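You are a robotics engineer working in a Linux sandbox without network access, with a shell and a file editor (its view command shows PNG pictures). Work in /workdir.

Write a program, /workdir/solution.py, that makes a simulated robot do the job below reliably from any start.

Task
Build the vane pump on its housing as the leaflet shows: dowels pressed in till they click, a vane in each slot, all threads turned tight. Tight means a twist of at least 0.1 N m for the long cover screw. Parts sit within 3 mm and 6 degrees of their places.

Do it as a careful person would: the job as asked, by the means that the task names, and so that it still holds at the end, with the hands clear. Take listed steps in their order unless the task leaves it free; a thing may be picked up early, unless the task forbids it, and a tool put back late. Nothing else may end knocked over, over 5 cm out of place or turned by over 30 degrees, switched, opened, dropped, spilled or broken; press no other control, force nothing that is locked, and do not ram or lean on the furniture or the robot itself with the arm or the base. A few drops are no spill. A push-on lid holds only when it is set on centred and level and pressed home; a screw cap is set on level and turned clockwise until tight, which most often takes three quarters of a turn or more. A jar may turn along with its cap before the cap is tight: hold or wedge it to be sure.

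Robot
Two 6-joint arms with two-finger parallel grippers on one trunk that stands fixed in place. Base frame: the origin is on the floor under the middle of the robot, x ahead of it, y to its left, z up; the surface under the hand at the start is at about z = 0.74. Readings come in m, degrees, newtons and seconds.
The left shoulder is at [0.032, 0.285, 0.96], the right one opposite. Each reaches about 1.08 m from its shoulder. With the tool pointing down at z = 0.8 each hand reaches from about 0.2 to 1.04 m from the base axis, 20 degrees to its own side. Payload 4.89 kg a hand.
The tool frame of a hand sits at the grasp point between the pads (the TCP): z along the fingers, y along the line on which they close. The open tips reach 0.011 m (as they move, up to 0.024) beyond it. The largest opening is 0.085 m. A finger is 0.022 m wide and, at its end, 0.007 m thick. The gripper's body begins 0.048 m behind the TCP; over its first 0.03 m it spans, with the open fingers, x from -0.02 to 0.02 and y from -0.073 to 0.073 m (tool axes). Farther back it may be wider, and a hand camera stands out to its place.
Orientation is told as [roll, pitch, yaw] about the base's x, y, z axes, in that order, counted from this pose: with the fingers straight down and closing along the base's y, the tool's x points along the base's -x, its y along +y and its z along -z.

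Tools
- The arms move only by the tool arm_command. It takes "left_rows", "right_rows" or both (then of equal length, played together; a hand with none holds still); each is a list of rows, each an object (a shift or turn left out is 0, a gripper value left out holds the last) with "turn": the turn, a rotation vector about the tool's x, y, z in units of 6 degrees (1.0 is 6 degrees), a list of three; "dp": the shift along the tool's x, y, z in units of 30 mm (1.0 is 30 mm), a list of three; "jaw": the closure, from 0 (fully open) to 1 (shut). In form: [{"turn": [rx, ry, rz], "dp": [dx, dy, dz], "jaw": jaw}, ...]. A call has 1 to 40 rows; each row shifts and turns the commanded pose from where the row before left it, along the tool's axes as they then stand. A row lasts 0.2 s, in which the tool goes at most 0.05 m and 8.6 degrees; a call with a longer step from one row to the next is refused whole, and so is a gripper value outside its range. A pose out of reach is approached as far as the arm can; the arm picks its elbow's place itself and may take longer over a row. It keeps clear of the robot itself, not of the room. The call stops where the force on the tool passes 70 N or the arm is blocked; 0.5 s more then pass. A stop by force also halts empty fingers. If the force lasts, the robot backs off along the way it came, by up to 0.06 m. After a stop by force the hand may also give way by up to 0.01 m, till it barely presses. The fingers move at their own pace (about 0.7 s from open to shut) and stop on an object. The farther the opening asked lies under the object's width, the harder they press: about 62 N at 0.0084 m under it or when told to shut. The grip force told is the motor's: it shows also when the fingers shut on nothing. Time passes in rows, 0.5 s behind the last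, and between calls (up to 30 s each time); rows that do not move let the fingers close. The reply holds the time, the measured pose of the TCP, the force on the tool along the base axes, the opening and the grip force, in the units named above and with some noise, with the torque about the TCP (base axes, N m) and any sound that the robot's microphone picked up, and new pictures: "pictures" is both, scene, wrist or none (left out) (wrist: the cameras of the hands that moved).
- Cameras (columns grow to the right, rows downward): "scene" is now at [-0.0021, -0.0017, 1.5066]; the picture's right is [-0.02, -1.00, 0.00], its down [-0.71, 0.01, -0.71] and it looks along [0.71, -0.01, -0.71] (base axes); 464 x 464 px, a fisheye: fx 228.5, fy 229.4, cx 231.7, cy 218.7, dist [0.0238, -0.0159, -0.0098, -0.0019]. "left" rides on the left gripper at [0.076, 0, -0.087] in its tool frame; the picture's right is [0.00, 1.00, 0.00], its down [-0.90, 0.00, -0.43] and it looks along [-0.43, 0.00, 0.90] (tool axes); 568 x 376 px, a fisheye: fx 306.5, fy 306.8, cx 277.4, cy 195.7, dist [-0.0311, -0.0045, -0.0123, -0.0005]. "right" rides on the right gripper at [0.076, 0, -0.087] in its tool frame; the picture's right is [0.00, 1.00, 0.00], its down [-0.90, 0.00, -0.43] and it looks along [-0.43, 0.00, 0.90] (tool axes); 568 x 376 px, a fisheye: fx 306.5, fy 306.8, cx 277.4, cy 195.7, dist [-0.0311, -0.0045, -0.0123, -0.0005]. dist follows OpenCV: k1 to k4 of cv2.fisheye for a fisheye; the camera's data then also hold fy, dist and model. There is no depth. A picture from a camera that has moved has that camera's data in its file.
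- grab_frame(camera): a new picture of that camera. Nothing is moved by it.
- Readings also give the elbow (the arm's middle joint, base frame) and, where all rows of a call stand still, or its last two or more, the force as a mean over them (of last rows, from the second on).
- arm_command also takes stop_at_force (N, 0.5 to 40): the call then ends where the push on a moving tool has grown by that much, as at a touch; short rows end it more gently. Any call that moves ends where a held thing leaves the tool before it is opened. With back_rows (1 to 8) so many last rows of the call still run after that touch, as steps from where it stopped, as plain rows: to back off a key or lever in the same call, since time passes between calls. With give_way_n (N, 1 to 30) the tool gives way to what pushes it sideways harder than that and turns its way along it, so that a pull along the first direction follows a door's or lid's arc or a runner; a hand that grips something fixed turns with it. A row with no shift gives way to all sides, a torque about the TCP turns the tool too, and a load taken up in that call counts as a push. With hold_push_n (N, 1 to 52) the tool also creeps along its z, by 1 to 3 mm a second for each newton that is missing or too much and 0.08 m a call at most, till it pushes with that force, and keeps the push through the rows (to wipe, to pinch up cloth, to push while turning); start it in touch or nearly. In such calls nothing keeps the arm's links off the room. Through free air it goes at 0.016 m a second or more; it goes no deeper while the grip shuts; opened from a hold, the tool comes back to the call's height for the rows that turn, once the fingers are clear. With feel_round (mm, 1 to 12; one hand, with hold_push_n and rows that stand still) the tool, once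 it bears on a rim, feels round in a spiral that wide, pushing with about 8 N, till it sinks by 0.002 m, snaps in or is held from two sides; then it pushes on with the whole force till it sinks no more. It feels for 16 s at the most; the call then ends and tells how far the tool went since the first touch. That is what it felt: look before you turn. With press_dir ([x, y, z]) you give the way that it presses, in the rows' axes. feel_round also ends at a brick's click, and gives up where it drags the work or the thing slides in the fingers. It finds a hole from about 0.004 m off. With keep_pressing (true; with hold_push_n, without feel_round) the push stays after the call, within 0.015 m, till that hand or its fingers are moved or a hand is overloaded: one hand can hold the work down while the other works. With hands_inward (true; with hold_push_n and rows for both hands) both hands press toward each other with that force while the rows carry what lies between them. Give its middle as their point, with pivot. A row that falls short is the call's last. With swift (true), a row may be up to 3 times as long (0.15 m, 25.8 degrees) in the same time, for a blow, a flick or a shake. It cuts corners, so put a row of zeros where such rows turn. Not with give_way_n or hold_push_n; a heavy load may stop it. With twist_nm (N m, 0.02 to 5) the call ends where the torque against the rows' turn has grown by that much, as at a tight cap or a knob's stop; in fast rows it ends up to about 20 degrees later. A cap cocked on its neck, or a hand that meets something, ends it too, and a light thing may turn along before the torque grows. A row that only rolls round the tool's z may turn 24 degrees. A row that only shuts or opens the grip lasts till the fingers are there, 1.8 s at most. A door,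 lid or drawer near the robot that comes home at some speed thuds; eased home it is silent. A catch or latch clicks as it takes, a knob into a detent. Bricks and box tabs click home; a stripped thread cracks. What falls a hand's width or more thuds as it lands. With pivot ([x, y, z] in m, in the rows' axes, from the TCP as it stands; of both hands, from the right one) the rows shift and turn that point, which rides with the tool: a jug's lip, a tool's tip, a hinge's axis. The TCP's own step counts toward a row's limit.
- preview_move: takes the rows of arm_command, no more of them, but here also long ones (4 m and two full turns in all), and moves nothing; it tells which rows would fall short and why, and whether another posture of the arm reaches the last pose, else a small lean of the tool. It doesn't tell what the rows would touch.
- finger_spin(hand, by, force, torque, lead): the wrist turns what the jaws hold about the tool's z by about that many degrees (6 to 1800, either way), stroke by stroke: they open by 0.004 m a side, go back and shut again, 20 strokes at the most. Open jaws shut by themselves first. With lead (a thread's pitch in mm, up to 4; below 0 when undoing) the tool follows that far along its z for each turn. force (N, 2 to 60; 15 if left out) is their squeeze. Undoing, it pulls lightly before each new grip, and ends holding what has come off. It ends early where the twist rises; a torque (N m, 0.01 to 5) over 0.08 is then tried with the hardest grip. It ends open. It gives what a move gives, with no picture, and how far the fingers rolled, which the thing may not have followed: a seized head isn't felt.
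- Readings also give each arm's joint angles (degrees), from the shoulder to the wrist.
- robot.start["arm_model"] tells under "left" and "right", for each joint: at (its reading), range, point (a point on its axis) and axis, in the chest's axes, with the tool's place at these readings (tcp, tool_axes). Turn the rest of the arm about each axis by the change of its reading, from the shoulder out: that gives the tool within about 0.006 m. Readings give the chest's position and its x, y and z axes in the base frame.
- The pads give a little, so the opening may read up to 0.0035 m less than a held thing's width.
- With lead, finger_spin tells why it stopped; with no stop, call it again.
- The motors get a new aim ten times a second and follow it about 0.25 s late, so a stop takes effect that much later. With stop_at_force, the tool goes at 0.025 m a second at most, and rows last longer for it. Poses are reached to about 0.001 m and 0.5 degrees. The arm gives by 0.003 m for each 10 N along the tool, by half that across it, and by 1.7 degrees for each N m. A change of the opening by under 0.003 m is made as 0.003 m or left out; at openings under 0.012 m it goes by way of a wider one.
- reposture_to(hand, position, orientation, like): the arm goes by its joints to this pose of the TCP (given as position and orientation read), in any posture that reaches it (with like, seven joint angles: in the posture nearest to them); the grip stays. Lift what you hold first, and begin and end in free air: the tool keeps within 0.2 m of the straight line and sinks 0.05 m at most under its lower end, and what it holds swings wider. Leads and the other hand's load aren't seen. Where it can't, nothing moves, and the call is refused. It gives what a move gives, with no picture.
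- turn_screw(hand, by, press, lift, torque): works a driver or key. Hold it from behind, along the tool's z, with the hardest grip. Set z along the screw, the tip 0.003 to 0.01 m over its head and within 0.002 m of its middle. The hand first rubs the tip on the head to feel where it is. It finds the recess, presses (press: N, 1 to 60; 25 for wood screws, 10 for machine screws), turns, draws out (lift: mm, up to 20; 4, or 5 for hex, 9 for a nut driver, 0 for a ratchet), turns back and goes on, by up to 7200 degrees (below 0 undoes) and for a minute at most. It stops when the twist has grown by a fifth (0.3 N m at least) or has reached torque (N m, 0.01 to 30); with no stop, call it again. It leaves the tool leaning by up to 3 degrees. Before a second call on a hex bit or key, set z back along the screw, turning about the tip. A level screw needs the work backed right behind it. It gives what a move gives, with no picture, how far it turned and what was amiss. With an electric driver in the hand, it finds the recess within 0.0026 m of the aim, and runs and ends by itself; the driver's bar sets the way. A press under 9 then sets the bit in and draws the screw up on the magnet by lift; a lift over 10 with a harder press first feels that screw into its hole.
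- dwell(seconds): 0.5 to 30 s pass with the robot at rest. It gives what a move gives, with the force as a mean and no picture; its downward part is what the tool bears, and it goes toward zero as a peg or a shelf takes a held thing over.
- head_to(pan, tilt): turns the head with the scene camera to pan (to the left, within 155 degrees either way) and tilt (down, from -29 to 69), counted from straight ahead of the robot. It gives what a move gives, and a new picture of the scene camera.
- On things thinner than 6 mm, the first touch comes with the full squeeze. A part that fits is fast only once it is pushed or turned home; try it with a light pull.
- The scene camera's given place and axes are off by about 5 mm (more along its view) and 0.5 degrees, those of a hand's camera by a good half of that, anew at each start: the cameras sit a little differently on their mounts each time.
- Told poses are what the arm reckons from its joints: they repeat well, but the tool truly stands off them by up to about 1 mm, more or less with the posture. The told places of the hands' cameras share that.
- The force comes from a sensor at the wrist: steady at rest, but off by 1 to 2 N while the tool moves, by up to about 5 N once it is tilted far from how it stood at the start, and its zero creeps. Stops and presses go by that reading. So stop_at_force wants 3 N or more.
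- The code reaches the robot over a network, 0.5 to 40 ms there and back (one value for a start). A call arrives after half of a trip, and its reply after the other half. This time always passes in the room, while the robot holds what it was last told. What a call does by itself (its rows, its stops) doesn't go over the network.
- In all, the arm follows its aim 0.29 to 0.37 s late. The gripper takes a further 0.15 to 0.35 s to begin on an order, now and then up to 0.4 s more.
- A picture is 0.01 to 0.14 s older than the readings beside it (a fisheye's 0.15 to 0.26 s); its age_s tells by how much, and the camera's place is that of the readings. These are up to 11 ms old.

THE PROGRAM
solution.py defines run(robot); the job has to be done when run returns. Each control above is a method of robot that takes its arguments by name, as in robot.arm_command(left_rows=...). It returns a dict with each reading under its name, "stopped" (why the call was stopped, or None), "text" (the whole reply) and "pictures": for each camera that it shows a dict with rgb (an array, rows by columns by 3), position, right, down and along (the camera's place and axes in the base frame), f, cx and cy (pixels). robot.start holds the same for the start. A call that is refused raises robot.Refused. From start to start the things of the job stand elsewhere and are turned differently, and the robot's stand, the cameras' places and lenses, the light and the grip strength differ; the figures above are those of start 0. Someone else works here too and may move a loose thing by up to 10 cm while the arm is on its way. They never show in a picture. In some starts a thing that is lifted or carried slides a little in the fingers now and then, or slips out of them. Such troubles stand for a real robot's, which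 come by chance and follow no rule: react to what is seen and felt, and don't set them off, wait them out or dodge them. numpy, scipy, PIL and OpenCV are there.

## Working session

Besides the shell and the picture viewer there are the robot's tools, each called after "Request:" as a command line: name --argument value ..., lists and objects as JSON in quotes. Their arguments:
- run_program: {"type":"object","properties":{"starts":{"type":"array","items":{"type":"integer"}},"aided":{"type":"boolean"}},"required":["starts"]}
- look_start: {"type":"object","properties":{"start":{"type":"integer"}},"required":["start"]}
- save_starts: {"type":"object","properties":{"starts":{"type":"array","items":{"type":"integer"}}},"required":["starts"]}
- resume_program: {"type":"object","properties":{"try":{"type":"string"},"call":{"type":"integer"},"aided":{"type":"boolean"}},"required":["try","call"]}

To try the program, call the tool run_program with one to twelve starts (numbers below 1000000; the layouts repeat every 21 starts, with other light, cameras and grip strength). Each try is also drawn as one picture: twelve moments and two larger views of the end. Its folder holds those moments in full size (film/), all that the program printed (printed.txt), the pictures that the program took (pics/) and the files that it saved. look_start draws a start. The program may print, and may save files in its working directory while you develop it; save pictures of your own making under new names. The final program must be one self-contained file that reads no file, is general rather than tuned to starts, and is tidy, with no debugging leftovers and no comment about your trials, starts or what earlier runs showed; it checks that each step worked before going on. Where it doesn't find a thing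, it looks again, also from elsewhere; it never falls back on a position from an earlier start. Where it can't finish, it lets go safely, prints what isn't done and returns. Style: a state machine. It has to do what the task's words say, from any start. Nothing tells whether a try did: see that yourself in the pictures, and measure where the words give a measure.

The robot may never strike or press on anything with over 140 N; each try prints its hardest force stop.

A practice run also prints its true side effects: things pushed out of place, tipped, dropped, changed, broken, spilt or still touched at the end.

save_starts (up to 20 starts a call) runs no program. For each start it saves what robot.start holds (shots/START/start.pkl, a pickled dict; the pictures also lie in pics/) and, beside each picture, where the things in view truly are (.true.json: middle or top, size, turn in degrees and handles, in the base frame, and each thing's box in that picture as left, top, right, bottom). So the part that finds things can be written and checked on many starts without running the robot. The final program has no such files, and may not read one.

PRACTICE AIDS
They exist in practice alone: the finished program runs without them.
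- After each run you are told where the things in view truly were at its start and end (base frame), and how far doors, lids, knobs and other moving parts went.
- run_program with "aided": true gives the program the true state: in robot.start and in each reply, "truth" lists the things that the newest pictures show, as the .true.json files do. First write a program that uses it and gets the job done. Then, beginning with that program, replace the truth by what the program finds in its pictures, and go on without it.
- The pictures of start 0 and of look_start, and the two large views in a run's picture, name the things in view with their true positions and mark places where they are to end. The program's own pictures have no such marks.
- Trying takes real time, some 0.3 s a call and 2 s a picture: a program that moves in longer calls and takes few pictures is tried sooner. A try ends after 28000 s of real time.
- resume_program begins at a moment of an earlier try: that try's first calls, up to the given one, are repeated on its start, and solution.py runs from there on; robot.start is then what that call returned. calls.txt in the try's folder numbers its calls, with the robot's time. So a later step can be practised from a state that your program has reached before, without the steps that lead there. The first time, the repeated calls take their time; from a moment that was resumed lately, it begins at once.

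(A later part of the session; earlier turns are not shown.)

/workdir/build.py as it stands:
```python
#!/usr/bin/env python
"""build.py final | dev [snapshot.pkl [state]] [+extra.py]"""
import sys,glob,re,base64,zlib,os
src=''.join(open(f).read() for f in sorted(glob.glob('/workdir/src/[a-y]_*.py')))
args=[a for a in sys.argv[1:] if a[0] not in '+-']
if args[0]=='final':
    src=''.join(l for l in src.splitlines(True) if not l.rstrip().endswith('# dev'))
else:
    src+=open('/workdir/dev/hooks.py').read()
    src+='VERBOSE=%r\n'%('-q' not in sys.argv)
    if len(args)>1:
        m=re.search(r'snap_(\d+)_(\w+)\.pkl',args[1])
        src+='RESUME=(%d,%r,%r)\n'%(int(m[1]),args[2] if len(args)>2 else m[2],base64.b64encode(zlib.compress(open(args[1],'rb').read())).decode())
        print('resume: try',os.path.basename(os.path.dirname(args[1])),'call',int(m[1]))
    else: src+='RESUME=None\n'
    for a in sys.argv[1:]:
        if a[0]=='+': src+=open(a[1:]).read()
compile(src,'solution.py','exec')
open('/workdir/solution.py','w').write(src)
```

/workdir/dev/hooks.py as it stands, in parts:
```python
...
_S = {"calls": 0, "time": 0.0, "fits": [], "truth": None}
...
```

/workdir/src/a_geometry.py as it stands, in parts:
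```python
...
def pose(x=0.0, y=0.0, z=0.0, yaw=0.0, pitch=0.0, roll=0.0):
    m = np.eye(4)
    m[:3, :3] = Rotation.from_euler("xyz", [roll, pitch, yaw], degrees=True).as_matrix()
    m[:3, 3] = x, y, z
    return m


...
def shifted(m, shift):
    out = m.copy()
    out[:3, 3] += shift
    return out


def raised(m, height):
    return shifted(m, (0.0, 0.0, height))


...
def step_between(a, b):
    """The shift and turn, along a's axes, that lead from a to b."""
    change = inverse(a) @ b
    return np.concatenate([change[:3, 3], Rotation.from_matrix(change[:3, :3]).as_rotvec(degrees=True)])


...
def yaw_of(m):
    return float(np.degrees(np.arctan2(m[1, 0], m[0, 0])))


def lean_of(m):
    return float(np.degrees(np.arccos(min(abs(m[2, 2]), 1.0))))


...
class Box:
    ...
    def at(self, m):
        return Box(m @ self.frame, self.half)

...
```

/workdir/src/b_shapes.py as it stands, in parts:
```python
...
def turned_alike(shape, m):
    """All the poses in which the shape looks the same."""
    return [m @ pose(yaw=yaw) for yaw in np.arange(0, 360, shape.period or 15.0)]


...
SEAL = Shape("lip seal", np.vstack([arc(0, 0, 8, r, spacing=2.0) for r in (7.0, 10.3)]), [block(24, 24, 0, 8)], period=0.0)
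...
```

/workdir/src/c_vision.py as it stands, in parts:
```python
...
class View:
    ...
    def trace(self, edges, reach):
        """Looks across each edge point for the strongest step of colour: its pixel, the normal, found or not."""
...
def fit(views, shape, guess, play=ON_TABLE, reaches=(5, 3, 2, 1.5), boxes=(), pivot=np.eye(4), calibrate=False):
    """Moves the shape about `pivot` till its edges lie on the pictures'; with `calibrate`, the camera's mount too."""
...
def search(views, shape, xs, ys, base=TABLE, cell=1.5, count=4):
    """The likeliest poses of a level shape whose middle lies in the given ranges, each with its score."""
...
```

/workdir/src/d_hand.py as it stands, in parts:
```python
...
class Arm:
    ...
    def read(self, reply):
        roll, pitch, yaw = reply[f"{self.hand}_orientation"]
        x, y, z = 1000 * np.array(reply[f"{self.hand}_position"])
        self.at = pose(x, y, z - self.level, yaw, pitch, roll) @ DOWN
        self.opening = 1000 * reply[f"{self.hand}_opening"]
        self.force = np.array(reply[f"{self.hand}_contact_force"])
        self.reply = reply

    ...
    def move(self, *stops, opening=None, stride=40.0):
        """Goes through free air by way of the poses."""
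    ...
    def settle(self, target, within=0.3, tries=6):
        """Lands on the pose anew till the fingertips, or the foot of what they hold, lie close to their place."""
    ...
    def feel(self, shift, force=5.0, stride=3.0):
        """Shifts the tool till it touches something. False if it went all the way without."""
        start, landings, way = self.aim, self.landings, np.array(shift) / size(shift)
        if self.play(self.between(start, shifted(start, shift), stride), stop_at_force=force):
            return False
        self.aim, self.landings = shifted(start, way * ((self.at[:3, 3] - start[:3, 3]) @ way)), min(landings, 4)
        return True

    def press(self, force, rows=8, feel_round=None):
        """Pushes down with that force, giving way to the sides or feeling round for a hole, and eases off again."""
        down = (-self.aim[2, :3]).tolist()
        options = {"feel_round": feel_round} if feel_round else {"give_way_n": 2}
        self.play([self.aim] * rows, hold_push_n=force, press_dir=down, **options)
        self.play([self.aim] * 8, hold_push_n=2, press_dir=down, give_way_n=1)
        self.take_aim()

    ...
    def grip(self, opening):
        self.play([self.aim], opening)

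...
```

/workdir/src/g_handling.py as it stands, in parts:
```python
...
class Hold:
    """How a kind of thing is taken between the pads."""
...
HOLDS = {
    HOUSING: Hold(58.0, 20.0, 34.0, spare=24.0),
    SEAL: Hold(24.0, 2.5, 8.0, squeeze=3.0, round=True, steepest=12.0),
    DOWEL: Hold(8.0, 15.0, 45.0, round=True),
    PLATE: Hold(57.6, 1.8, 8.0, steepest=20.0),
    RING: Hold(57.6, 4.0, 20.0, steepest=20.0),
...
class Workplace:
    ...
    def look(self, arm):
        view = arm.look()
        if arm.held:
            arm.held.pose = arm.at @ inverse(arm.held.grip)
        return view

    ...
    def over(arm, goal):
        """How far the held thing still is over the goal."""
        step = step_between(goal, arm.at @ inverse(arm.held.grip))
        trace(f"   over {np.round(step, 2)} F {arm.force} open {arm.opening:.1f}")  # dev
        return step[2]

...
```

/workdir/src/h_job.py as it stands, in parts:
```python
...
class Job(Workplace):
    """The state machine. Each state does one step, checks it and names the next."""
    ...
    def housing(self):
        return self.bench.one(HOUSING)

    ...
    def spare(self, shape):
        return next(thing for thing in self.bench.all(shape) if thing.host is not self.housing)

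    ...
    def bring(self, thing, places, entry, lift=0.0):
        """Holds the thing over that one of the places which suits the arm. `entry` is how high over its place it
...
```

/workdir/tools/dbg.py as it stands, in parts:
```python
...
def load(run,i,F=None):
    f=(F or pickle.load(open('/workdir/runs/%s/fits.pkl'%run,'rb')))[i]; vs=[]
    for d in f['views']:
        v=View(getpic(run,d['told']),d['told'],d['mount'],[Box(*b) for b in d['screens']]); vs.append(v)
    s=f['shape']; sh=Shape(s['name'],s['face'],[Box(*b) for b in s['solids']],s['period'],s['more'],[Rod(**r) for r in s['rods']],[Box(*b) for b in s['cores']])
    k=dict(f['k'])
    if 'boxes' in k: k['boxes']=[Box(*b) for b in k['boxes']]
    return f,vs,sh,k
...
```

```bash
cd /workdir; for r in runs/033_start5 runs/033_start9; do echo $r; grep -n "== set_seal" -A32 $r/log.txt | cut -c1-200 | head -50; done
```

```text
runs/033_start5
94: 154 #56  == set_seal  t=299 cpu=55
95- 156 #57     locate lip seal (1087.1 277.2 740.0 y0.0 l0.0) moved [ 3.26 -0.11 -0.  ] sup 0.77 seen 1.00
96- 158 #58     locate lip seal (1086.6 276.8 740.0 y0.0 l0.0) moved [-0.48 -0.35 -0.  ] sup 0.77 seen 1.00
97- 159 #58     settle 0 miss 0.23 [-0.15  0.1   0.09  0.03 -0.1  -0.25]
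98- 161 #58     gripped lip seal opening 23.7 10.3 N off [ 0.04 -0.   -0.16  0.   -0.1  -0.  ] F [0.6 0.1 1.4]
99- 165 #58     ?? HELD lip seal off(tool) [ 1.7 -0.4 -1.4] tilt 0 dyaw 0
100- 167 #58     plan left take (840.0 220.0 766.8 y0.0 l0.0) put (720.7 -19.4 798.8 y-29.7 l0.0)
101- 169 #59     locate lip seal (838.4 220.5 740.0 y-0.0 l0.0) moved [-1.58  0.53 -0.  ] sup 1.00 seen 1.00
102- 171 #60     locate lip seal (838.6 220.4 740.0 y0.0 l0.0) moved [ 0.18 -0.08  0.  ] sup 1.00 seen 1.00
103- 172 #60     settle 1 miss 0.16 [ 0.11  0.05  0.1  -0.    0.1   0.  ]
104- 174 #60     gripped lip seal opening 23.7 16.0 N off [ 0.11  0.    0.3  -0.    0.1   0.  ] F [0.4 0.  0.7]
105- 177 #61     pump [ 0.41  0.14 -0.07] sup 0.88 seen 0.96
106- 177 #66     in hand lip seal [ 0.08  0.01 -0.82  0.   -0.49  0.  ] 0.98 1.00 of [0.98 0.34 0.4  0.49 0.28]
107- 179 #71     in hand lip seal [ 0.11  0.02 -0.74  0.01 -0.53  0.  ] 0.98 1.00 of [0.98 0.43 0.53 0.43 0.28]
108- 180 #71     settle 0 miss 0.26 [ 0.04  0.21  0.5  -0.1   0.   -0.12]
109- 181 #71     over [-0.33 -0.03  7.8   0.1   0.    0.12] F [0.4 0.  1.4] open 23.7
110- 184 #71  == press_seal  t=345 cpu=56
111- 186 #71     ?? MOVED lip seal by [-1. -0.  6.] at [0.72, -0.019, 0.776] yaw 173.0 tilt 13
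112- 186 #72     pump [-0.11 -0.01 -0.08] sup 0.89 seen 0.96
113- 186 #73     seal [ 1.22 -1.02  7.5   0.    0.   -0.  ] 0.68
114- 188 #73     settle 0 miss 0.29 [-0.3   0.09  0.1  -0.1   0.1   0.1 ]
115- 189 #73     tips over [-0.01  0.02  0.3 ] [ 0.  -0.1  1.3]
116- 192 #73     settle 0 miss 0.60 [-0.42 -0.51  0.4  -0.1   0.1   0.07]
117- 193 #73     tips over [-0.19 -0.46  8.  ] [0.5 0.4 1.4]
118- 194 #73        [arm_command] None the left tool went since the first touch: [-0.0024, 0.0011, -0.0002]
119- 197 #73     tips over [-3.69  0.74  7.03] [-0.3  1.4  3.3]
120- 198 #73        [arm_command] None the left tool went since the first touch: [-0.0004, -0.0002, -0.0006]
121- 201 #73     tips over [-5.94  1.74  6.23] [1.3 0.2 1.2]
122- 202 #73        [arm_command] None the left tool went since the first touch: [-0.0004, 0.0, -0.0007]
123- 205 #73     tips over [-8.28  2.28  4.34] [0.9 0.1 1.1]
124- 206 #73  !! press_seal: the lip seal does not go home
125- 206 #73  == recover  t=434 cpu=56
126- 206 #73  == survey  t=434 cpu=56
runs/033_start9
53:  86 #33  == set_seal  t=168 cpu=32
54-  86 #33     plan left take (772.2 107.4 766.8 y-20.0 l0.0) put (740.4 -50.5 798.8 y-20.1 l0.0)
55-  88 #34     locate lip seal (772.9 106.8 740.0 y0.0 l0.0) moved [ 0.71 -0.53  0.  ] sup 1.00 seen 1.00
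56-  90 #35     locate lip seal (773.3 107.0 740.0 y0.0 l0.0) moved [0.32 0.13 0.  ] sup 1.00 seen 1.00
57-  90 #35     settle 0 miss 0.09 [ 0.1   0.11  0.    0.1  -0.1   0.1 ]
58-  92 #35     gripped lip seal opening 23.2 14.7 N off [ 0.39  0.    0.7   0.   -0.1   0.  ] F [-0.1  0.1  0.1]
59-  95 #36     pump [-0.06 -0.12 -0.06] sup 0.92 seen 0.96
60-  95 #41     in hand lip seal [-0.17  0.06  1.14  0.1   0.29 -0.  ] 1.00 0.92 of [1.   1.   0.43 0.49 0.53]
61-  97 #46     in hand lip seal [-0.46  0.07  1.91  0.24  0.7  -0.  ] 1.00 0.92 of [0.96 1.   0.4  0.3  0.36]
62-  97 #46     ?? SLID
63- 100 #46     settle 2 miss 0.18 [ 0.13 -0.15  0.3  -0.06  0.   -0.03]
64- 101 #46     over [ 0.12 -0.32  6.3  -0.04  0.02  0.03] F [0.2 0.  2.7] open 23.2
65- 102 #46     ?? HELD lip seal off(tool) [ 1.8  0.2 -1.7] tilt 1 dyaw 0
66- 104 #46  == press_seal  t=194 cpu=33
67- 106 #46     ?? MOVED lip seal by [-0.  1.  6.] at [0.74, -0.05, 0.776] yaw -156.0 tilt 15
68- 106 #47     pump [-0.17 -0.    0.03] sup 0.91 seen 0.91
69- 106 #48     seal [0.88 0.01 7.49 0.   0.   0.  ] 0.89
70- 108 #48     settle 0 miss 0.60 [-0.46 -0.33  0.9   0.1  -0.   -0.04]
71- 109 #48     tips over [ 0.16 -0.64 -0.7 ] [0.2 0.3 1. ]
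72- 112 #48     settle 0 miss 0.21 [-0.15  0.18 -0.1   0.1  -0.   -0.03]
73- 113 #48     tips over [-0.16  0.14  9.1 ] [0.  0.5 1.1]
74- 114 #48        [arm_command] None the left tool went since the first touch: [0.0001, 0.0041, -0.0024]
75- 117 #48     tips over [-1.66  5.9   5.28] [ 0.2 -0.2  3.3]
76- 118 #48        [arm_command] None the left tool went since the first touch: [-0.0004, -0.0006, -0.0019]
77- 121 #48     tips over [-3.67  6.38  3.38] [ 0.7 -0.3  0.7]
78- 122 #48        [arm_command] None the left tool went since the first touch: [-0.0003, -0.0006, -0.0011]
79- 125 #48     tips over [-5.22  7.35  2.08] [0.9 0.  2.9]
80- 126 #48  !! press_seal: the lip seal does not go home
81- 126 #48  == recover  t=283 cpu=33
82- 126 #48  == survey  t=283 cpu=33
83- 153 #48  == take_stock  t=319 cpu=33
84- 153 #48     housing: 0.66 of [0.66 0.19 0.18]
85- 153 #49     port plate: 0.85 of [0.85 0.68 0.37]
```

```bash
cd /workdir; cat > dev/x6.py <<'EOF'
def _truth(self, arm, name):
    arm.look(); return [(t["centre"], t["tilt"]) for t in _S["truth"] if t["name"] == name]
HOLDS[SEAL] = Hold(24.0, 3.5, 8.0, squeeze=10.0, round=True, steepest=12.0)
def _exp(self):
    seal = self.spare(SEAL)
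    arm, place = self.bring(seal, turned_alike(SEAL, pose(0, 0, 26)), 8.0, lift=6.0)
    goal = self.housing.pose @ place; grip = seal.grip
    for off, force, fr in (((0, 0), 25, None), ((0, 1.3), 25, 2), ((1.3, 0), 25, 2), ((-1.3, 0), 25, 2), ((0, -1.3), 25, None), ((1.3, 0), 25, None)):
        arm.settle(raised(shifted(goal, (*off, 0)), 11) @ grip)
        arm.feel((0, 0, -5.5), force=3.5, stride=0.7)
        trace(f"-- off {off} force {force} {fr} t={_S['time']}"); self.over(arm, goal)
        arm.press(force, feel_round=fr); left = self.over(arm, goal)
        arm.held = None; at = arm.aim
        arm.grip(34); arm.move(raised(arm.aim, 40))
        v = arm.look(); m = fit([v], SEAL, raised(goal, left), (3,3,2,15,15,.1), (4,3,2,1.5,1.5), pivot=pose(0,0,4))
        trace(f"   seen {np.round(step_between(goal, m.pose), 1)} {m.support:.2f} truth {_truth(self, arm, 'lip seal')} {_truth(self, arm, 'vane pump housing')}")
        arm.settle(pose(*m.pose[:2, 3], goal[2, 3] + max(left, 5.0)) @ pose(yaw=yaw_of(goal)) @ grip)
        arm.grip(14); trace(f"   regrip {arm.opening:.1f} {arm.reply[arm.hand + '_gripper_force']}")
        arm.move(raised(arm.aim, 20), stride=3.0); trace(f"   lifted {arm.opening:.1f} {_truth(self, arm, 'lip seal')}  {_truth(self, arm, 'vane pump housing')}")
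        if arm.opening < 18: break
        arm.held = seal
        v = self.look(arm); m = fit([v], SEAL, seal.pose, (3,3,.5,5,5,.1), (4,3,2,1.5,1.5), pivot=pose(0,0,4)); trace(f"   in hand {np.round(step_between(seal.pose, m.pose), 1)}")
    return "done"
def _safe(self):
    try: return _exp(self)
    except Setback as e: trace("!! %s" % e); return "done"
Job.exp = _safe
EOF
./build.py dev runs/033_start9/snap_0086_set_seal.pkl exp +dev/x6.py
```

```text
resume: try 033_start9 call 86
```

Request:
resume_program --try "033_start9" --call 86 --aided true

```text
start 9: the program ran to its end; ended at 360 s after 120 calls; force stops 0; side effects: vp seal is still touched; picture: runs/036_start9/film.png
truly, at the start (base frame, m): vane pump housing middle [0.779, -0.058, 0.757], turned -59.0 degrees; lip seal middle [0.773, 0.107, 0.744], turned -157.0 degrees; bronze port plate middle [0.917, 0.007, 0.744], turned 50.0 degrees; cam ring middle [0.833, 0.401, 0.75], turned -144.0 degrees; slotted rotor middle [1.014, 0.345, 0.765], turned -19.0 degrees; carbon vane middle [0.89, -0.18, 0.754], turned 0.0 degrees; carbon vane middle [0.89, -0.22, 0.754], turned 0.0 degrees; carbon vane middle [0.89, -0.26, 0.754], turned 0.0 degrees; carbon vane middle [0.93, -0.18, 0.754], turned 0.0 degrees; carbon vane middle [0.93, -0.22, 0.754], turned 0.0 degrees; carbon vane middle [0.93, -0.26, 0.754], turned 0.0 degrees; vane pump cover middle [0.779, -0.268, 0.752], turned 101.0 degrees; stepped dowel middle [0.92, 0.258, 0.776], turned -90.0 degrees; stepped dowel middle [0.92, 0.224, 0.776], turned -90.0 degrees; long cover screw middle [0.92, -0.33, 0.768], turned -90.0 degrees; long cover screw middle [0.92, -0.37, 0.768], turned -90.0 degrees
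truly, at the end (base frame, m): vane pump housing middle [0.74, -0.05, 0.757], turned -90.0 degrees; lip seal middle [0.74, -0.05, 0.795], turned -154.0 degrees; bronze port plate middle [0.917, 0.007, 0.744], turned 50.0 degrees; cam ring middle [0.833, 0.401, 0.75], turned -144.0 degrees; slotted rotor middle [1.014, 0.345, 0.765], turned -19.0 degrees; carbon vane middle [0.89, -0.18, 0.754], turned 0.0 degrees; carbon vane middle [0.89, -0.22, 0.754], turned 0.0 degrees; carbon vane middle [0.93, -0.26, 0.754], turned 0.0 degrees; vane pump cover middle [0.779, -0.268, 0.752], turned 101.0 degrees; stepped dowel middle [0.92, 0.258, 0.776], turned -90.0 degrees; stepped dowel middle [0.92, 0.224, 0.776], turned -90.0 degrees; vane pump leaflet middle [1.131, 0.015, 0.873], turned -78.0 degrees; electric cross screwdriver middle [0.9, -0.471, 0.899], turned 0.0 degrees; way bar (green end pushed in: it drives in; red: o middle [0.9, -0.475, 0.848], slid to 0.005 (shut -0.005, open 0.005)
truly, parts that move: way bar (green end pushed in: it drives in; red: o slides from -5 (shut) to 5 (open) mm: 5 at the start, 5 to 5 on the way, 5 at the end; electric cross screwdriver shaft turns from 0 (shut) to 360 (open) degrees: 0 at the start, 0 to 0 on the way, 0 at the end
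```

```bash
cd /workdir; head -70 runs/036_start9/log.txt | cut -c1-230
```

```text
  86 #-1  == exp  t=0 cpu=0
  86 #-1     plan left take (772.2 107.4 767.8 y-20.0 l0.0) put (740.4 -50.5 799.8 y-20.1 l0.0)
  88 #0      locate lip seal (773.2 106.7 740.0 y0.0 l0.0) moved [ 0.93 -0.63  0.  ] sup 1.00 seen 1.00
  90 #1      locate lip seal (773.0 106.7 740.0 y0.0 l0.0) moved [-0.15 -0.03  0.  ] sup 1.00 seen 1.00
  90 #1      settle 0 miss 0.60 [-0.35  0.45 -0.1   0.   -0.1   0.  ]
  92 #1      gripped lip seal opening 23.2 42.7 N off [-0.45  0.    0.2   0.    0.    0.  ] F [ 0.  -0.1  1. ]
  95 #2      pump [ 0.13 -0.21 -0.11] sup 0.94 seen 0.96
  95 #9      in hand lip seal 0.4 0.92 of [0.98 0.88 0.33 0.31 0.46 0.47 0.  ]
  97 #16     in hand lip seal -0.2 0.92 of [0.96 0.92 0.39 0.35 0.42 0.43 0.28]
  98 #16     settle 0 miss 0.15 [ 0.06 -0.13  0.1  -0.    0.   -0.18]
  99 #16  -- off (0, 0) force 25 None t=186.6
  99 #16     over [ 0.02 -0.16  8.1   0.09 -0.03  0.18] F [-0.4  0.2  1.6] open 23.2
 101 #16     over [-1.01 -0.18  5.34 -3.46 -1.26 -1.18] F [-1.3  2.1  1. ] open 23.2
 106 #17     seen [-1.   0.4  4.8  5.8  7.4 -0. ] 0.79 truth [([0.74, -0.05, 0.775], 18)] [([0.74, -0.05, 0.757], 0)]
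 111 #17     settle 4 miss 0.04 [-0.02  0.05 -0.16  0.2   0.    0.12]
 112 #17     regrip 23.2 49.1
 115 #17     lifted 23.2 [([0.74, -0.05, 0.795], 18)]  [([0.74, -0.05, 0.757], 0)]
 116 #17     ?? HELD lip seal off(tool) [-0.6  0.3  0.9] tilt 18 dyaw 0
 116 #18     in hand [ 0.1 -0.1  0.  -1.7 -2.1 -0. ]
 120 #18     settle 3 miss 0.25 [ 0.29  0.21 -0.4   0.   -0.3   0.12]
 121 #18  -- off (0, 1.3) force 25 2 t=218.3
 121 #18     over [-0.37  0.94  8.6  -0.1  -0.28 -0.12] F [ 0.1 -0.4  0.5] open 23.2
 122 #18        [arm_command] None the left tool went since the first touch: [0.0012, 0.0005, -0.0031]
 123 #18     over [ 0.33  1.58  5.71 -0.02  0.54  0.78] F [ 0.1 -0.4  3. ] open 23.2
 128 #19     seen [-0.2  1.5  5.7  4.1  7.1  0. ] 0.70 truth [([0.742, -0.049, 0.775], 18)] [([0.742, -0.049, 0.757], 0)]
 130 #19     settle 1 miss 0.27 [-0.12 -0.26  0.51 -0.1  -0.1  -0.08]
 131 #19     regrip 23.2 40.8
 134 #19     lifted 23.2 [([0.741, -0.049, 0.795], 18)]  [([0.742, -0.049, 0.757], 0)]
 135 #19     ?? HELD lip seal off(tool) [-0.9  0.3  0.8] tilt 18 dyaw 0
 135 #20     in hand [ 0.8 -0.4  0.  -0.9 -2.2 -0. ]
 138 #20     settle 2 miss 0.23 [ 0.12 -0.26 -0.2  -0.1  -0.1  -0.08]
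 139 #20  -- off (1.3, 0) force 25 2 t=256.4
 139 #20     over [ 1.26 -0.27  9.    0.06 -0.13  0.08] F [0.  0.4 1. ] open 23.2
 140 #20        [arm_command] None the left tool went since the first touch: [-0.001, 0.0006, -0.0043]
 141 #20     over [ 0.27 -0.12  4.81 -1.67  0.07  0.68] F [ 0.2 -0.2  2.9] open 23.2
 146 #21     seen [  1.5  -0.3   5.1  -3.7 -10.6  -0. ] 1.00 truth [([0.742, -0.051, 0.775], 18)] [([0.742, -0.051, 0.757], 0)]
 147 #21     settle 0 miss 0.22 [-0.16 -0.07 -0.4   0.3   0.2   0.22]
 148 #21     regrip 23.2 39.7
 151 #21     lifted 23.2 [([0.742, -0.051, 0.794], 18)]  [([0.742, -0.051, 0.757], 0)]
 152 #21     ?? HELD lip seal off(tool) [ 0.  -0.1  1.1] tilt 18 dyaw 0
 152 #22     in hand [-0.4  0.3 -0.   1.2  1.9 -0. ]
 153 #22     settle 0 miss 0.26 [ 0.12 -0.26 -1.2   0.   -0.2   0.22]
 154 #22  -- off (-1.3, 0) force 25 2 t=288.6
 154 #22     over [-1.36 -0.26 12.2  -0.1  -0.28 -0.22] F [ 0.5 -0.1  1.5] open 23.2
 155 #22        [arm_command] stopped in row 8 (left hand): it sank and bears again, or is held from two sides; the commanded pose is now the measured one the left tool went since the first touch: [0.0017, 0.0001, -0.0069]
 156 #22     over [ 0.86 -0.14  5.1  -0.28 -0.75 -0.22] F [ 0.6 -0.2  1.2] open 23.2
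 161 #23     seen [  0.7  -0.4   5.   -4.6 -11.5   0. ] 1.00 truth [([0.741, -0.05, 0.775], 18)] [([0.741, -0.05, 0.757], 0)]
 165 #23     settle 3 miss 0.15 [-0.23 -0.01  0.3   0.    0.2  -0.08]
 166 #23     regrip 23.2 40.0
 169 #23     lifted 23.2 [([0.741, -0.051, 0.795], 18)]  [([0.741, -0.051, 0.757], 0)]
 170 #23     ?? HELD lip seal off(tool) [ 0.3 -0.1  0. ] tilt 18 dyaw 0
 170 #24     in hand [-0.6  0.  -0.   0.8  0.9 -0. ]
 171 #24     settle 0 miss 0.19 [ 0.09 -0.04  0.    0.    0.2  -0.08]
 172 #24  -- off (0, -1.3) force 25 None t=316.5
 172 #24     over [ 0.31 -0.67  7.4   0.07  0.19  0.18] F [0.4 0.1 1.1] open 23.2
 174 #24     over [-0.24 -0.15  4.6  -0.5   0.08 -0.02] F [ 0.  -0.4  1. ] open 23.2
 179 #25     seen [  0.2  -0.2   4.6  -4.8 -11.8   0. ] 1.00 truth [([0.74, -0.05, 0.775], 18)] [([0.74, -0.05, 0.757], 0)]
 182 #25     settle 2 miss 0.38 [0.29 0.01 0.4  0.1  0.2  0.02]
 183 #25     regrip 23.2 40.0
 186 #25     lifted 23.2 [([0.74, -0.05, 0.795], 18)]  [([0.74, -0.05, 0.757], 0)]
 187 #25     ?? HELD lip seal off(tool) [0.1 0.4 0. ] tilt 18 dyaw 0
 187 #26     in hand [-0.3  0.3 -0.   0.9  1.8 -0. ]
 189 #26     settle 1 miss 0.18 [-0.03  0.22 -0.2   0.1   0.2   0.02]
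 190 #26  -- off (1.3, 0) force 25 None t=340.1
 190 #26     over [ 1.09 -0.21  7.9  -0.03  0.22 -0.02] F [ 0.2 -0.4  0.8] open 23.2
 192 #26     over [-0.16  0.02  5.2   0.26  0.12  0.08] F [ 0.4 -0.5  0.7] open 23.2
 197 #27     seen [-1.5  0.3  4.6  1.2  9.9  0. ] 0.75 truth [([0.74, -0.05, 0.775], 16)] [([0.74, -0.05, 0.757], 0)]
 201 #27     settle 3 miss 0.38 [-0.08  0.47  0.1   0.2   0.1   0.42]
 202 #27     regrip 23.2 40.5
 205 #27     lifted 23.2 [([0.74, -0.05, 0.795], 16)]  [([0.74, -0.05, 0.757], 0)]
```

```bash
cd /workdir/tools; cat t22.py dbg.py; python dbg.py 033_start5:73 033_start9:48 036_start9:17 036_start9:21 034_start9:23 034_start9:17 034_start9:21 033_start3:0 2>&1 | tail -3; grep -n "   seal \[" ../runs/033_start*/log.txt
```

```text
from dbg import *
import re
for s in (1,3,5,9,10,11,12,13,14,15,16,17):
    run='033_start%d'%s; F=pickle.load(open('/workdir/runs/%s/fits.pkl'%run,'rb')); log=open('/workdir/runs/%s/log.txt'%run).read()
    for mm in re.finditer(r'(\d+) #(\d+) +seal \[',log):
        f,vs,sh,k=load(run,int(mm[2]),F); t=re.search(r' %s #\d+ +\?\? MOVED lip seal by (.*?) at.*(tilt \d+)'%mm[1],log)
        g=f['guess']; piv=pose(0,0,4)
        m=fit(vs,SEAL,g,(3,3,1,15,15,.1),(4,3,2,1.5,1.5),pivot=piv); st=step_between(g,m.pose)
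        print(s,t and (t[1],t[2]),'lean %.1f'%lean_of(m.pose),np.round(st,1),round(m.support,2))
"""dbg.py run i j k ... [S=4] [W=280] : overlays fits"""
from lib import *
import json,os
_J={}
def getpic(run,told):
    if run not in _J: _J[run]=[(f,json.load(open(f))) for f in sorted(glob.glob('/workdir/runs/%s/pics/*t.json'%run)) if 'true' not in f]
    f,p=min(_J[run],key=lambda e: size(np.array(e[1]['position'][:2])*1000-told[:2,3])+0.05*abs(e[1]['position'][2]*1000-told[2,3])+100*size(np.array(e[1]['right'])-told[:3,0]))
    p=dict(p); p['rgb']=cv2.imread(f[:-5]+'.png')[:,:,::-1].copy(); p['dist']=np.array(p['dist']); return p
def offset(run):
    import re
    m=re.search(r'RESUME=\((\d+)',open('/workdir/runs/%s/solution.py'%run).read()); return int(m[1]) if m else 0
def load(run,i,F=None):
    f=(F or pickle.load(open('/workdir/runs/%s/fits.pkl'%run,'rb')))[i]; vs=[]
    for d in f['views']:
        v=View(getpic(run,d['told']),d['told'],d['mount'],[Box(*b) for b in d['screens']]); vs.append(v)
    s=f['shape']; sh=Shape(s['name'],s['face'],[Box(*b) for b in s['solids']],s['period'],s['more'],[Rod(**r) for r in s['rods']],[Box(*b) for b in s['cores']])
    k=dict(f['k'])
    if 'boxes' in k: k['boxes']=[Box(*b) for b in k['boxes']]
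    return f,vs,sh,k
def pair(v,sh,m,boxes,S,W,label='',dots=True):
    im=cv2.resize((255*(v.rgb.clip(0,255)/255)**0.75).astype(np.uint8)[:,:,::-1],None,fx=S,fy=S,interpolation=cv2.INTER_CUBIC)
    P=carry(m,sh.seen_from(carry(inverse(m),v.frame[:3,3]))[:,:3]); ok=v.sees(P,[c.at(m) for c in sh.cores]+list(boxes)); q=v.pixels(P)
    if dots:
      for p,o in zip(q,ok):
        if o: cv2.circle(im,tuple(np.round(((p+.5)*S-.5)*16).astype(int)),12,(0,0,255) if sh.name!='lip seal' else (0,255,0),-1,cv2.LINE_AA,4)
    c=q.mean(0)*S; x0=int(np.clip(c[0]-W/2,0,im.shape[1]-W)); y0=int(np.clip(c[1]-W/2,0,im.shape[0]-W))
    im=im[y0:y0+W,x0:x0+W][::-1,::-1].copy(); cv2.putText(im,label,(3,12),0,.45,(0,255,255)); return im
if __name__=='__main__':
    o=dict(S='0',W='280',C='4',D='1'); o.update(a.split('=') for a in sys.argv[2:] if '=' in a); ims=[]
    for a in sys.argv[2:]:
        if '=' in a: continue
        run=sys.argv[1]
        if ':' in a: run,a=a.split(':')
        run=os.path.basename(glob.glob('/workdir/runs/%s*'%run)[0])
        f,vs,sh,k=load(run,int(a)); v=vs[-1]; W=int(o['W'])
        q=v.pixels(carry(f['pose'],sh.seen_from(np.array([99,0,99.]))[:,:3])); S=float(o['S']) or float(np.clip(W/1.25/np.ptp(q,axis=0).max(),W/376,6))
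        ims.append(pair(v,sh,f['pose'],k.get('boxes',()),S,W,'%s %s %.2f'%(a,sh.name,f['support']),o['D']=='1'))
    tile(ims,min(int(o['C']),len(ims)),'/workdir/view/a.png')
../runs/033_start1/log.txt:66: 108 #48     seal [-0.1  -0.07  7.49  0.    0.    0.  ] 1.00
../runs/033_start10/log.txt:67: 108 #48     seal [ 0.04  0.34  7.5  -0.    0.   -0.  ] 1.00
../runs/033_start11/log.txt:67: 100 #45     seal [-0.35 -0.16  7.48  0.    0.    0.  ] 1.00
../runs/033_start12/log.txt:100: 159 #61     seal [-0.41 -0.14  7.49  0.    0.    0.  ] 1.00
../runs/033_start13/log.txt:72: 122 #50     seal [-0.19 -0.27  7.5   0.    0.    0.  ] 1.00
../runs/033_start14/log.txt:67: 107 #48     seal [-0.11 -0.    7.49  0.    0.    0.  ] 1.00
../runs/033_start15/log.txt:67: 110 #48     seal [ 0.07 -0.3   7.48 -0.    0.    0.  ] 1.00
../runs/033_start16/log.txt:67: 114 #48     seal [-0.24  0.27  7.48 -0.    0.    0.  ] 1.00
../runs/033_start17/log.txt:60:  95 #45     seal [0.36 0.   7.49 0.   0.   0.  ] 1.00
../runs/033_start3/log.txt:67: 109 #48     seal [ 0.65 -0.26  7.48  0.    0.    0.  ] 1.00
../runs/033_start5/log.txt:113: 186 #73     seal [ 1.22 -1.02  7.5   0.    0.   -0.  ] 0.68
../runs/033_start5/log.txt:149: 235 #83     seal [ 0.8  -2.02  7.5  -0.    0.   -0.  ] 0.85
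../runs/033_start9/log.txt:69: 106 #48     seal [0.88 0.01 7.49 0.   0.   0.  ] 0.89
../runs/033_start9/log.txt:105: 155 #58     seal [-0.56 -0.16  7.49 -0.    0.    0.  ] 0.75
```

View /workdir/view/a.png

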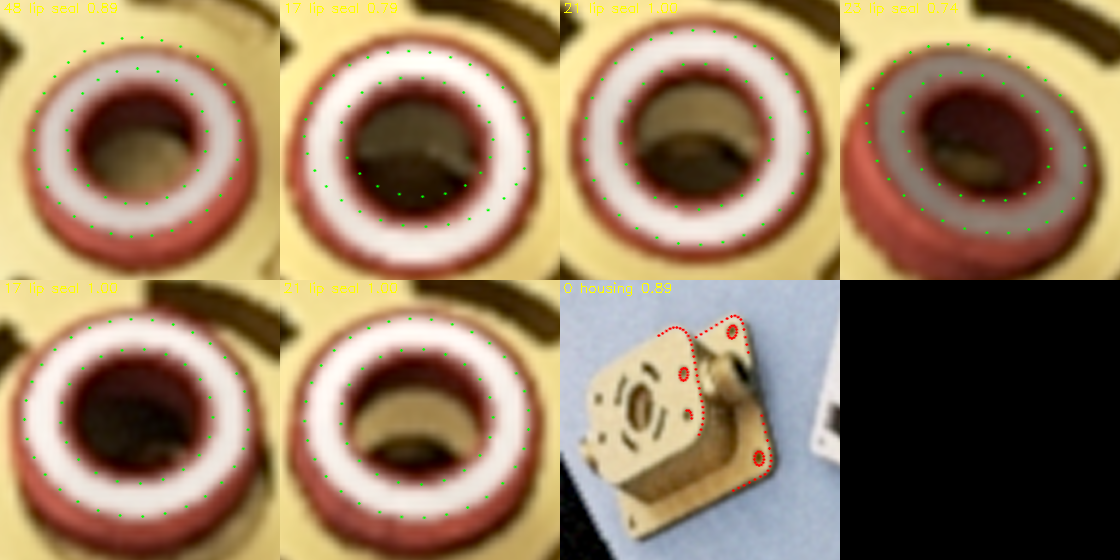

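```bash
cd /workdir/tools; cat lib.py ed.py; cat > t22.py <<'EOF'
from dbg import *
import re
def cases():
    for d in sorted(glob.glob('/workdir/runs/03[13]_start*')):
        run=os.path.basename(d); log=open(d+'/log.txt').read()
        for mm in re.finditer(r'(\d+) #(\d+) +seal \[',log):
            t=re.search(r' %s #\d+ +\?\? MOVED lip seal by (.*?) at.*tilt (\d+)'%mm[1],log)
            yield run,int(mm[2]),t and int(t[2])
    for run in ('034_start9','036_start9'):
        for mm in re.finditer(r'#(\d+) +seen \[.*?truth \[\(.*?\], (\d+)\)',open('/workdir/runs/%s/log.txt'%run).read()): yield run,int(mm[1]),int(mm[2])
for run,i,t in cases():
    try: f,vs,sh,k=load(run,i)
    except Exception as e: print(run,e); continue
    g=pose(*f['pose'][:2,3],773.5); piv=pose(0,0,4)
    a=fit(vs,SEAL,g,reaches=(3,2,1.5))
    b=fit(vs,SEAL,a.pose,(3,3,1,60,60,.1),(3,3,2,2,1.5,1.5),pivot=pose(0,0,8))
    print(run,i,t,'level sup %.2f'%a.support,'free lean %.1f sup %.2f'%(lean_of(b.pose),b.support),np.round(step_between(a.pose,b.pose),1))
EOF
python t22.py
```

```text
import glob,pickle,time,sys
trace=lambda *a,**k: None
_src=''.join(open(f).read() for f in sorted(glob.glob('/workdir/src/[a-y]_*.py')))
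exec(compile(_src,'lib','exec'),globals())
CAM_IN_TOOL=np.eye(4); CAM_IN_TOOL[:3,:3]=np.array([[0,1,0],[-.9043,0,-.427],[-.427,0,.9043]]).T; CAM_IN_TOOL[:3,3]=76,0,-87
def loadview(f,mount=None,opening=85.2):
    r=pickle.load(open(f,'rb')); p=list(r['pictures'].values())[0]
    v=View(p,told_place(p),np.zeros(6) if mount is None else mount,[])
    v.tool=v.told@inverse(CAM_IN_TOOL); v.screens=[b.at(v.tool) for b in fingers(opening,2.0)]
    v.truth=r.get('truth'); return v
def overlay(v,items,S=2,crop=None,flip=True):
    im=cv2.resize(v.rgb.clip(0,255).astype(np.uint8)[:,:,::-1],None,fx=S,fy=S,interpolation=cv2.INTER_CUBIC)
    allq=[]
    for shape,m in items:
        P=carry(m,shape.seen_from(carry(inverse(m),v.frame[:3,3]))[:,:3]); ok=v.sees(P,[c.at(m) for c in shape.cores]); q=v.pixels(P); allq.append(q)
        for p,o in zip(q,ok):
            if np.abs(p).max()<2000: cv2.circle(im,tuple(np.round(((p+.5)*S-.5)*16).astype(int)),13,(0,0,255) if o else (255,0,255),-1,cv2.LINE_AA,4)
    if crop:
        c=np.vstack(allq).mean(0)*S; w,h=crop
        x0=int(np.clip(c[0]-w/2,0,im.shape[1]-w)); y0=int(np.clip(c[1]-h/2,0,im.shape[0]-h)); im=im[y0:y0+h,x0:x0+w]
    return im[::-1,::-1].copy() if flip else im
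def tile(ims,cols,out):
    ims=list(ims)
    while len(ims)%cols: ims.append(ims[0]*0)
    cv2.imwrite(out,np.vstack([np.hstack(ims[i:i+cols]) for i in range(0,len(ims),cols)]))
def show(m): return '(%.1f %.1f %.1f y%.1f l%.1f)'%(*m[:3,3],yaw_of(m),lean_of(m))

def loadjob(f):
    G=globals(); SH={v.name:v for v in G.values() if isinstance(v,Shape)}
    class U(pickle.Unpickler):
        def persistent_load(s,p): return {"S":lambda:SH.get(p[1:],STAND),"R":lambda:None,"C":lambda:G[p[1:]],"D":lambda:None}[p[0]]()
    j=Job.__new__(Job); j.__dict__.update(U(open(f,'rb')).load()); return j
def sub(path, old, new, count=1):
    path='/workdir/src/'+path if not path.startswith('/') else path
    import glob
    path=glob.glob(path+'*')[0] if not path.endswith('.py') else path
    s=open(path).read()
    assert s.count(old)>=1, ('missing',path,old[:70])
    assert count!=1 or s.count(old)==1, ('ambiguous',path,old[:70])
    open(path,'w').write(s.replace(old,new))
def between(path, a, b, new):
    import glob
    path=glob.glob('/workdir/src/'+path+'*')[0]
    s=open(path).read(); i=s.index(a); j=s.index(b,i+1) if b else len(s)
    open(path,'w').write(s[:i]+new+s[j:])
031_start0 51 2 level sup 1.00 free lean 2.1 sup 1.00 [ 0.   0.3 -0.   2.1 -0.4  0. ]
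031_start2 51 4 level sup 0.98 free lean 8.8 sup 1.00 [-0.6  1.2  0.   8.1  3.6  0. ]
031_start4 40 None level sup 1.00 free lean 2.9 sup 1.00 [-0.3  0.2 -0.   1.2  2.6  0. ]
031_start6 37 None level sup 1.00 free lean 2.2 sup 1.00 [-0.2  0.1 -0.1  0.5  2.2  0. ]
031_start7 40 2 level sup 1.00 free lean 5.7 sup 1.00 [-0.5  0.3 -0.   2.6  5.1  0. ]
031_start8 44 None level sup 1.00 free lean 2.3 sup 1.00 [-0.   0.3 -0.   2.2  0.3  0. ]
033_start1 48 None level sup 1.00 free lean 2.3 sup 1.00 [-0.1  0.3  0.   2.1  0.9  0. ]
033_start10 48 1 level sup 1.00 free lean 1.5 sup 1.00 [-0.  -0.2  0.1 -1.5  0.1 -0. ]
033_start11 45 3 level sup 1.00 free lean 4.1 sup 1.00 [-0.3  0.4 -0.   2.9  2.9  0. ]
033_start12 61 2 level sup 1.00 free lean 3.0 sup 1.00 [-0.3  0.  -0.   0.2  3.   0. ]
033_start13 50 None level sup 1.00 free lean 0.8 sup 1.00 [-0.1  0.1  0.   0.4  0.7 -0. ]
033_start14 48 1 level sup 1.00 free lean 3.4 sup 1.00 [-0.3  0.1  0.   0.5  3.3 -0. ]
033_start15 48 2 level sup 1.00 free lean 4.6 sup 1.00 [-0.6 -0.1 -0.1 -1.   4.5  0. ]
033_start16 48 2 level sup 1.00 free lean 2.9 sup 1.00 [-0.3 -0.3  0.1 -2.1  2.  -0. ]
033_start17 45 2 level sup 1.00 free lean 3.1 sup 1.00 [-0.3 -0.  -0.  -0.1  3.1  0. ]
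033_start3 48 3 level sup 1.00 free lean 1.3 sup 1.00 [ 0.1  0.1 -0.2  1.3 -0.3  0. ]
033_start5 73 13 level sup 0.70 free lean 9.1 sup 0.72 [-1.2  1.1  0.1  6.6  6.2 -0. ]
033_start5 83 18 level sup 0.87 free lean 23.5 sup 0.81 [  2.8   0.4   0.7   3.4 -23.3   0. ]
033_start9 48 15 level sup 0.89 free lean 13.6 sup 1.00 [-1.7  1.6  0.2  9.2 10.1 -0. ]
033_start9 58 20 level sup 0.75 free lean 23.8 sup 1.00 [ -1.3  -1.5   0.5 -17.2  16.4   0. ]
034_start9 17 1 level sup 1.00 free lean 1.2 sup 1.00 [-0.1  0.1 -0.1  0.9  0.8  0. ]
034_start9 19 2 level sup 1.00 free lean 0.5 sup 1.00 [ 0.   0.  -0.1  0.5  0.3  0. ]
034_start9 21 4 level sup 1.00 free lean 1.3 sup 1.00 [ 0.3 -0.1 -0.2 -0.4 -1.2  0. ]
034_start9 23 20 level sup 0.68 free lean 4.7 sup 0.68 [-0.  -0.5  0.  -4.6 -1.   0. ]
036_start9 17 18 level sup 0.77 free lean 10.1 sup 1.00 [  0.8   0.3  -0.1   0.4 -10.1   0. ]
036_start9 19 18 level sup 0.87 free lean 8.0 sup 1.00 [ 0.6 -0.2 -0.1 -3.5 -7.2  0. ]
036_start9 21 18 level sup 0.58 free lean 4.3 sup 0.55 [-0.   0.1  0.   4.1  1.3  0. ]
036_start9 23 18 level sup 0.57 free lean 2.2 sup 0.58 [-0.1  0.1  0.1  1.4  1.6 -0. ]
036_start9 25 18 level sup 0.58 free lean 2.9 sup 0.53 [-0.1  0.2  0.1  2.8  0.9 -0. ]
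036_start9 27 16 level sup 0.91 free lean 8.5 sup 1.00 [ 0.7 -0.4 -0.  -4.5 -7.2  0. ]
```

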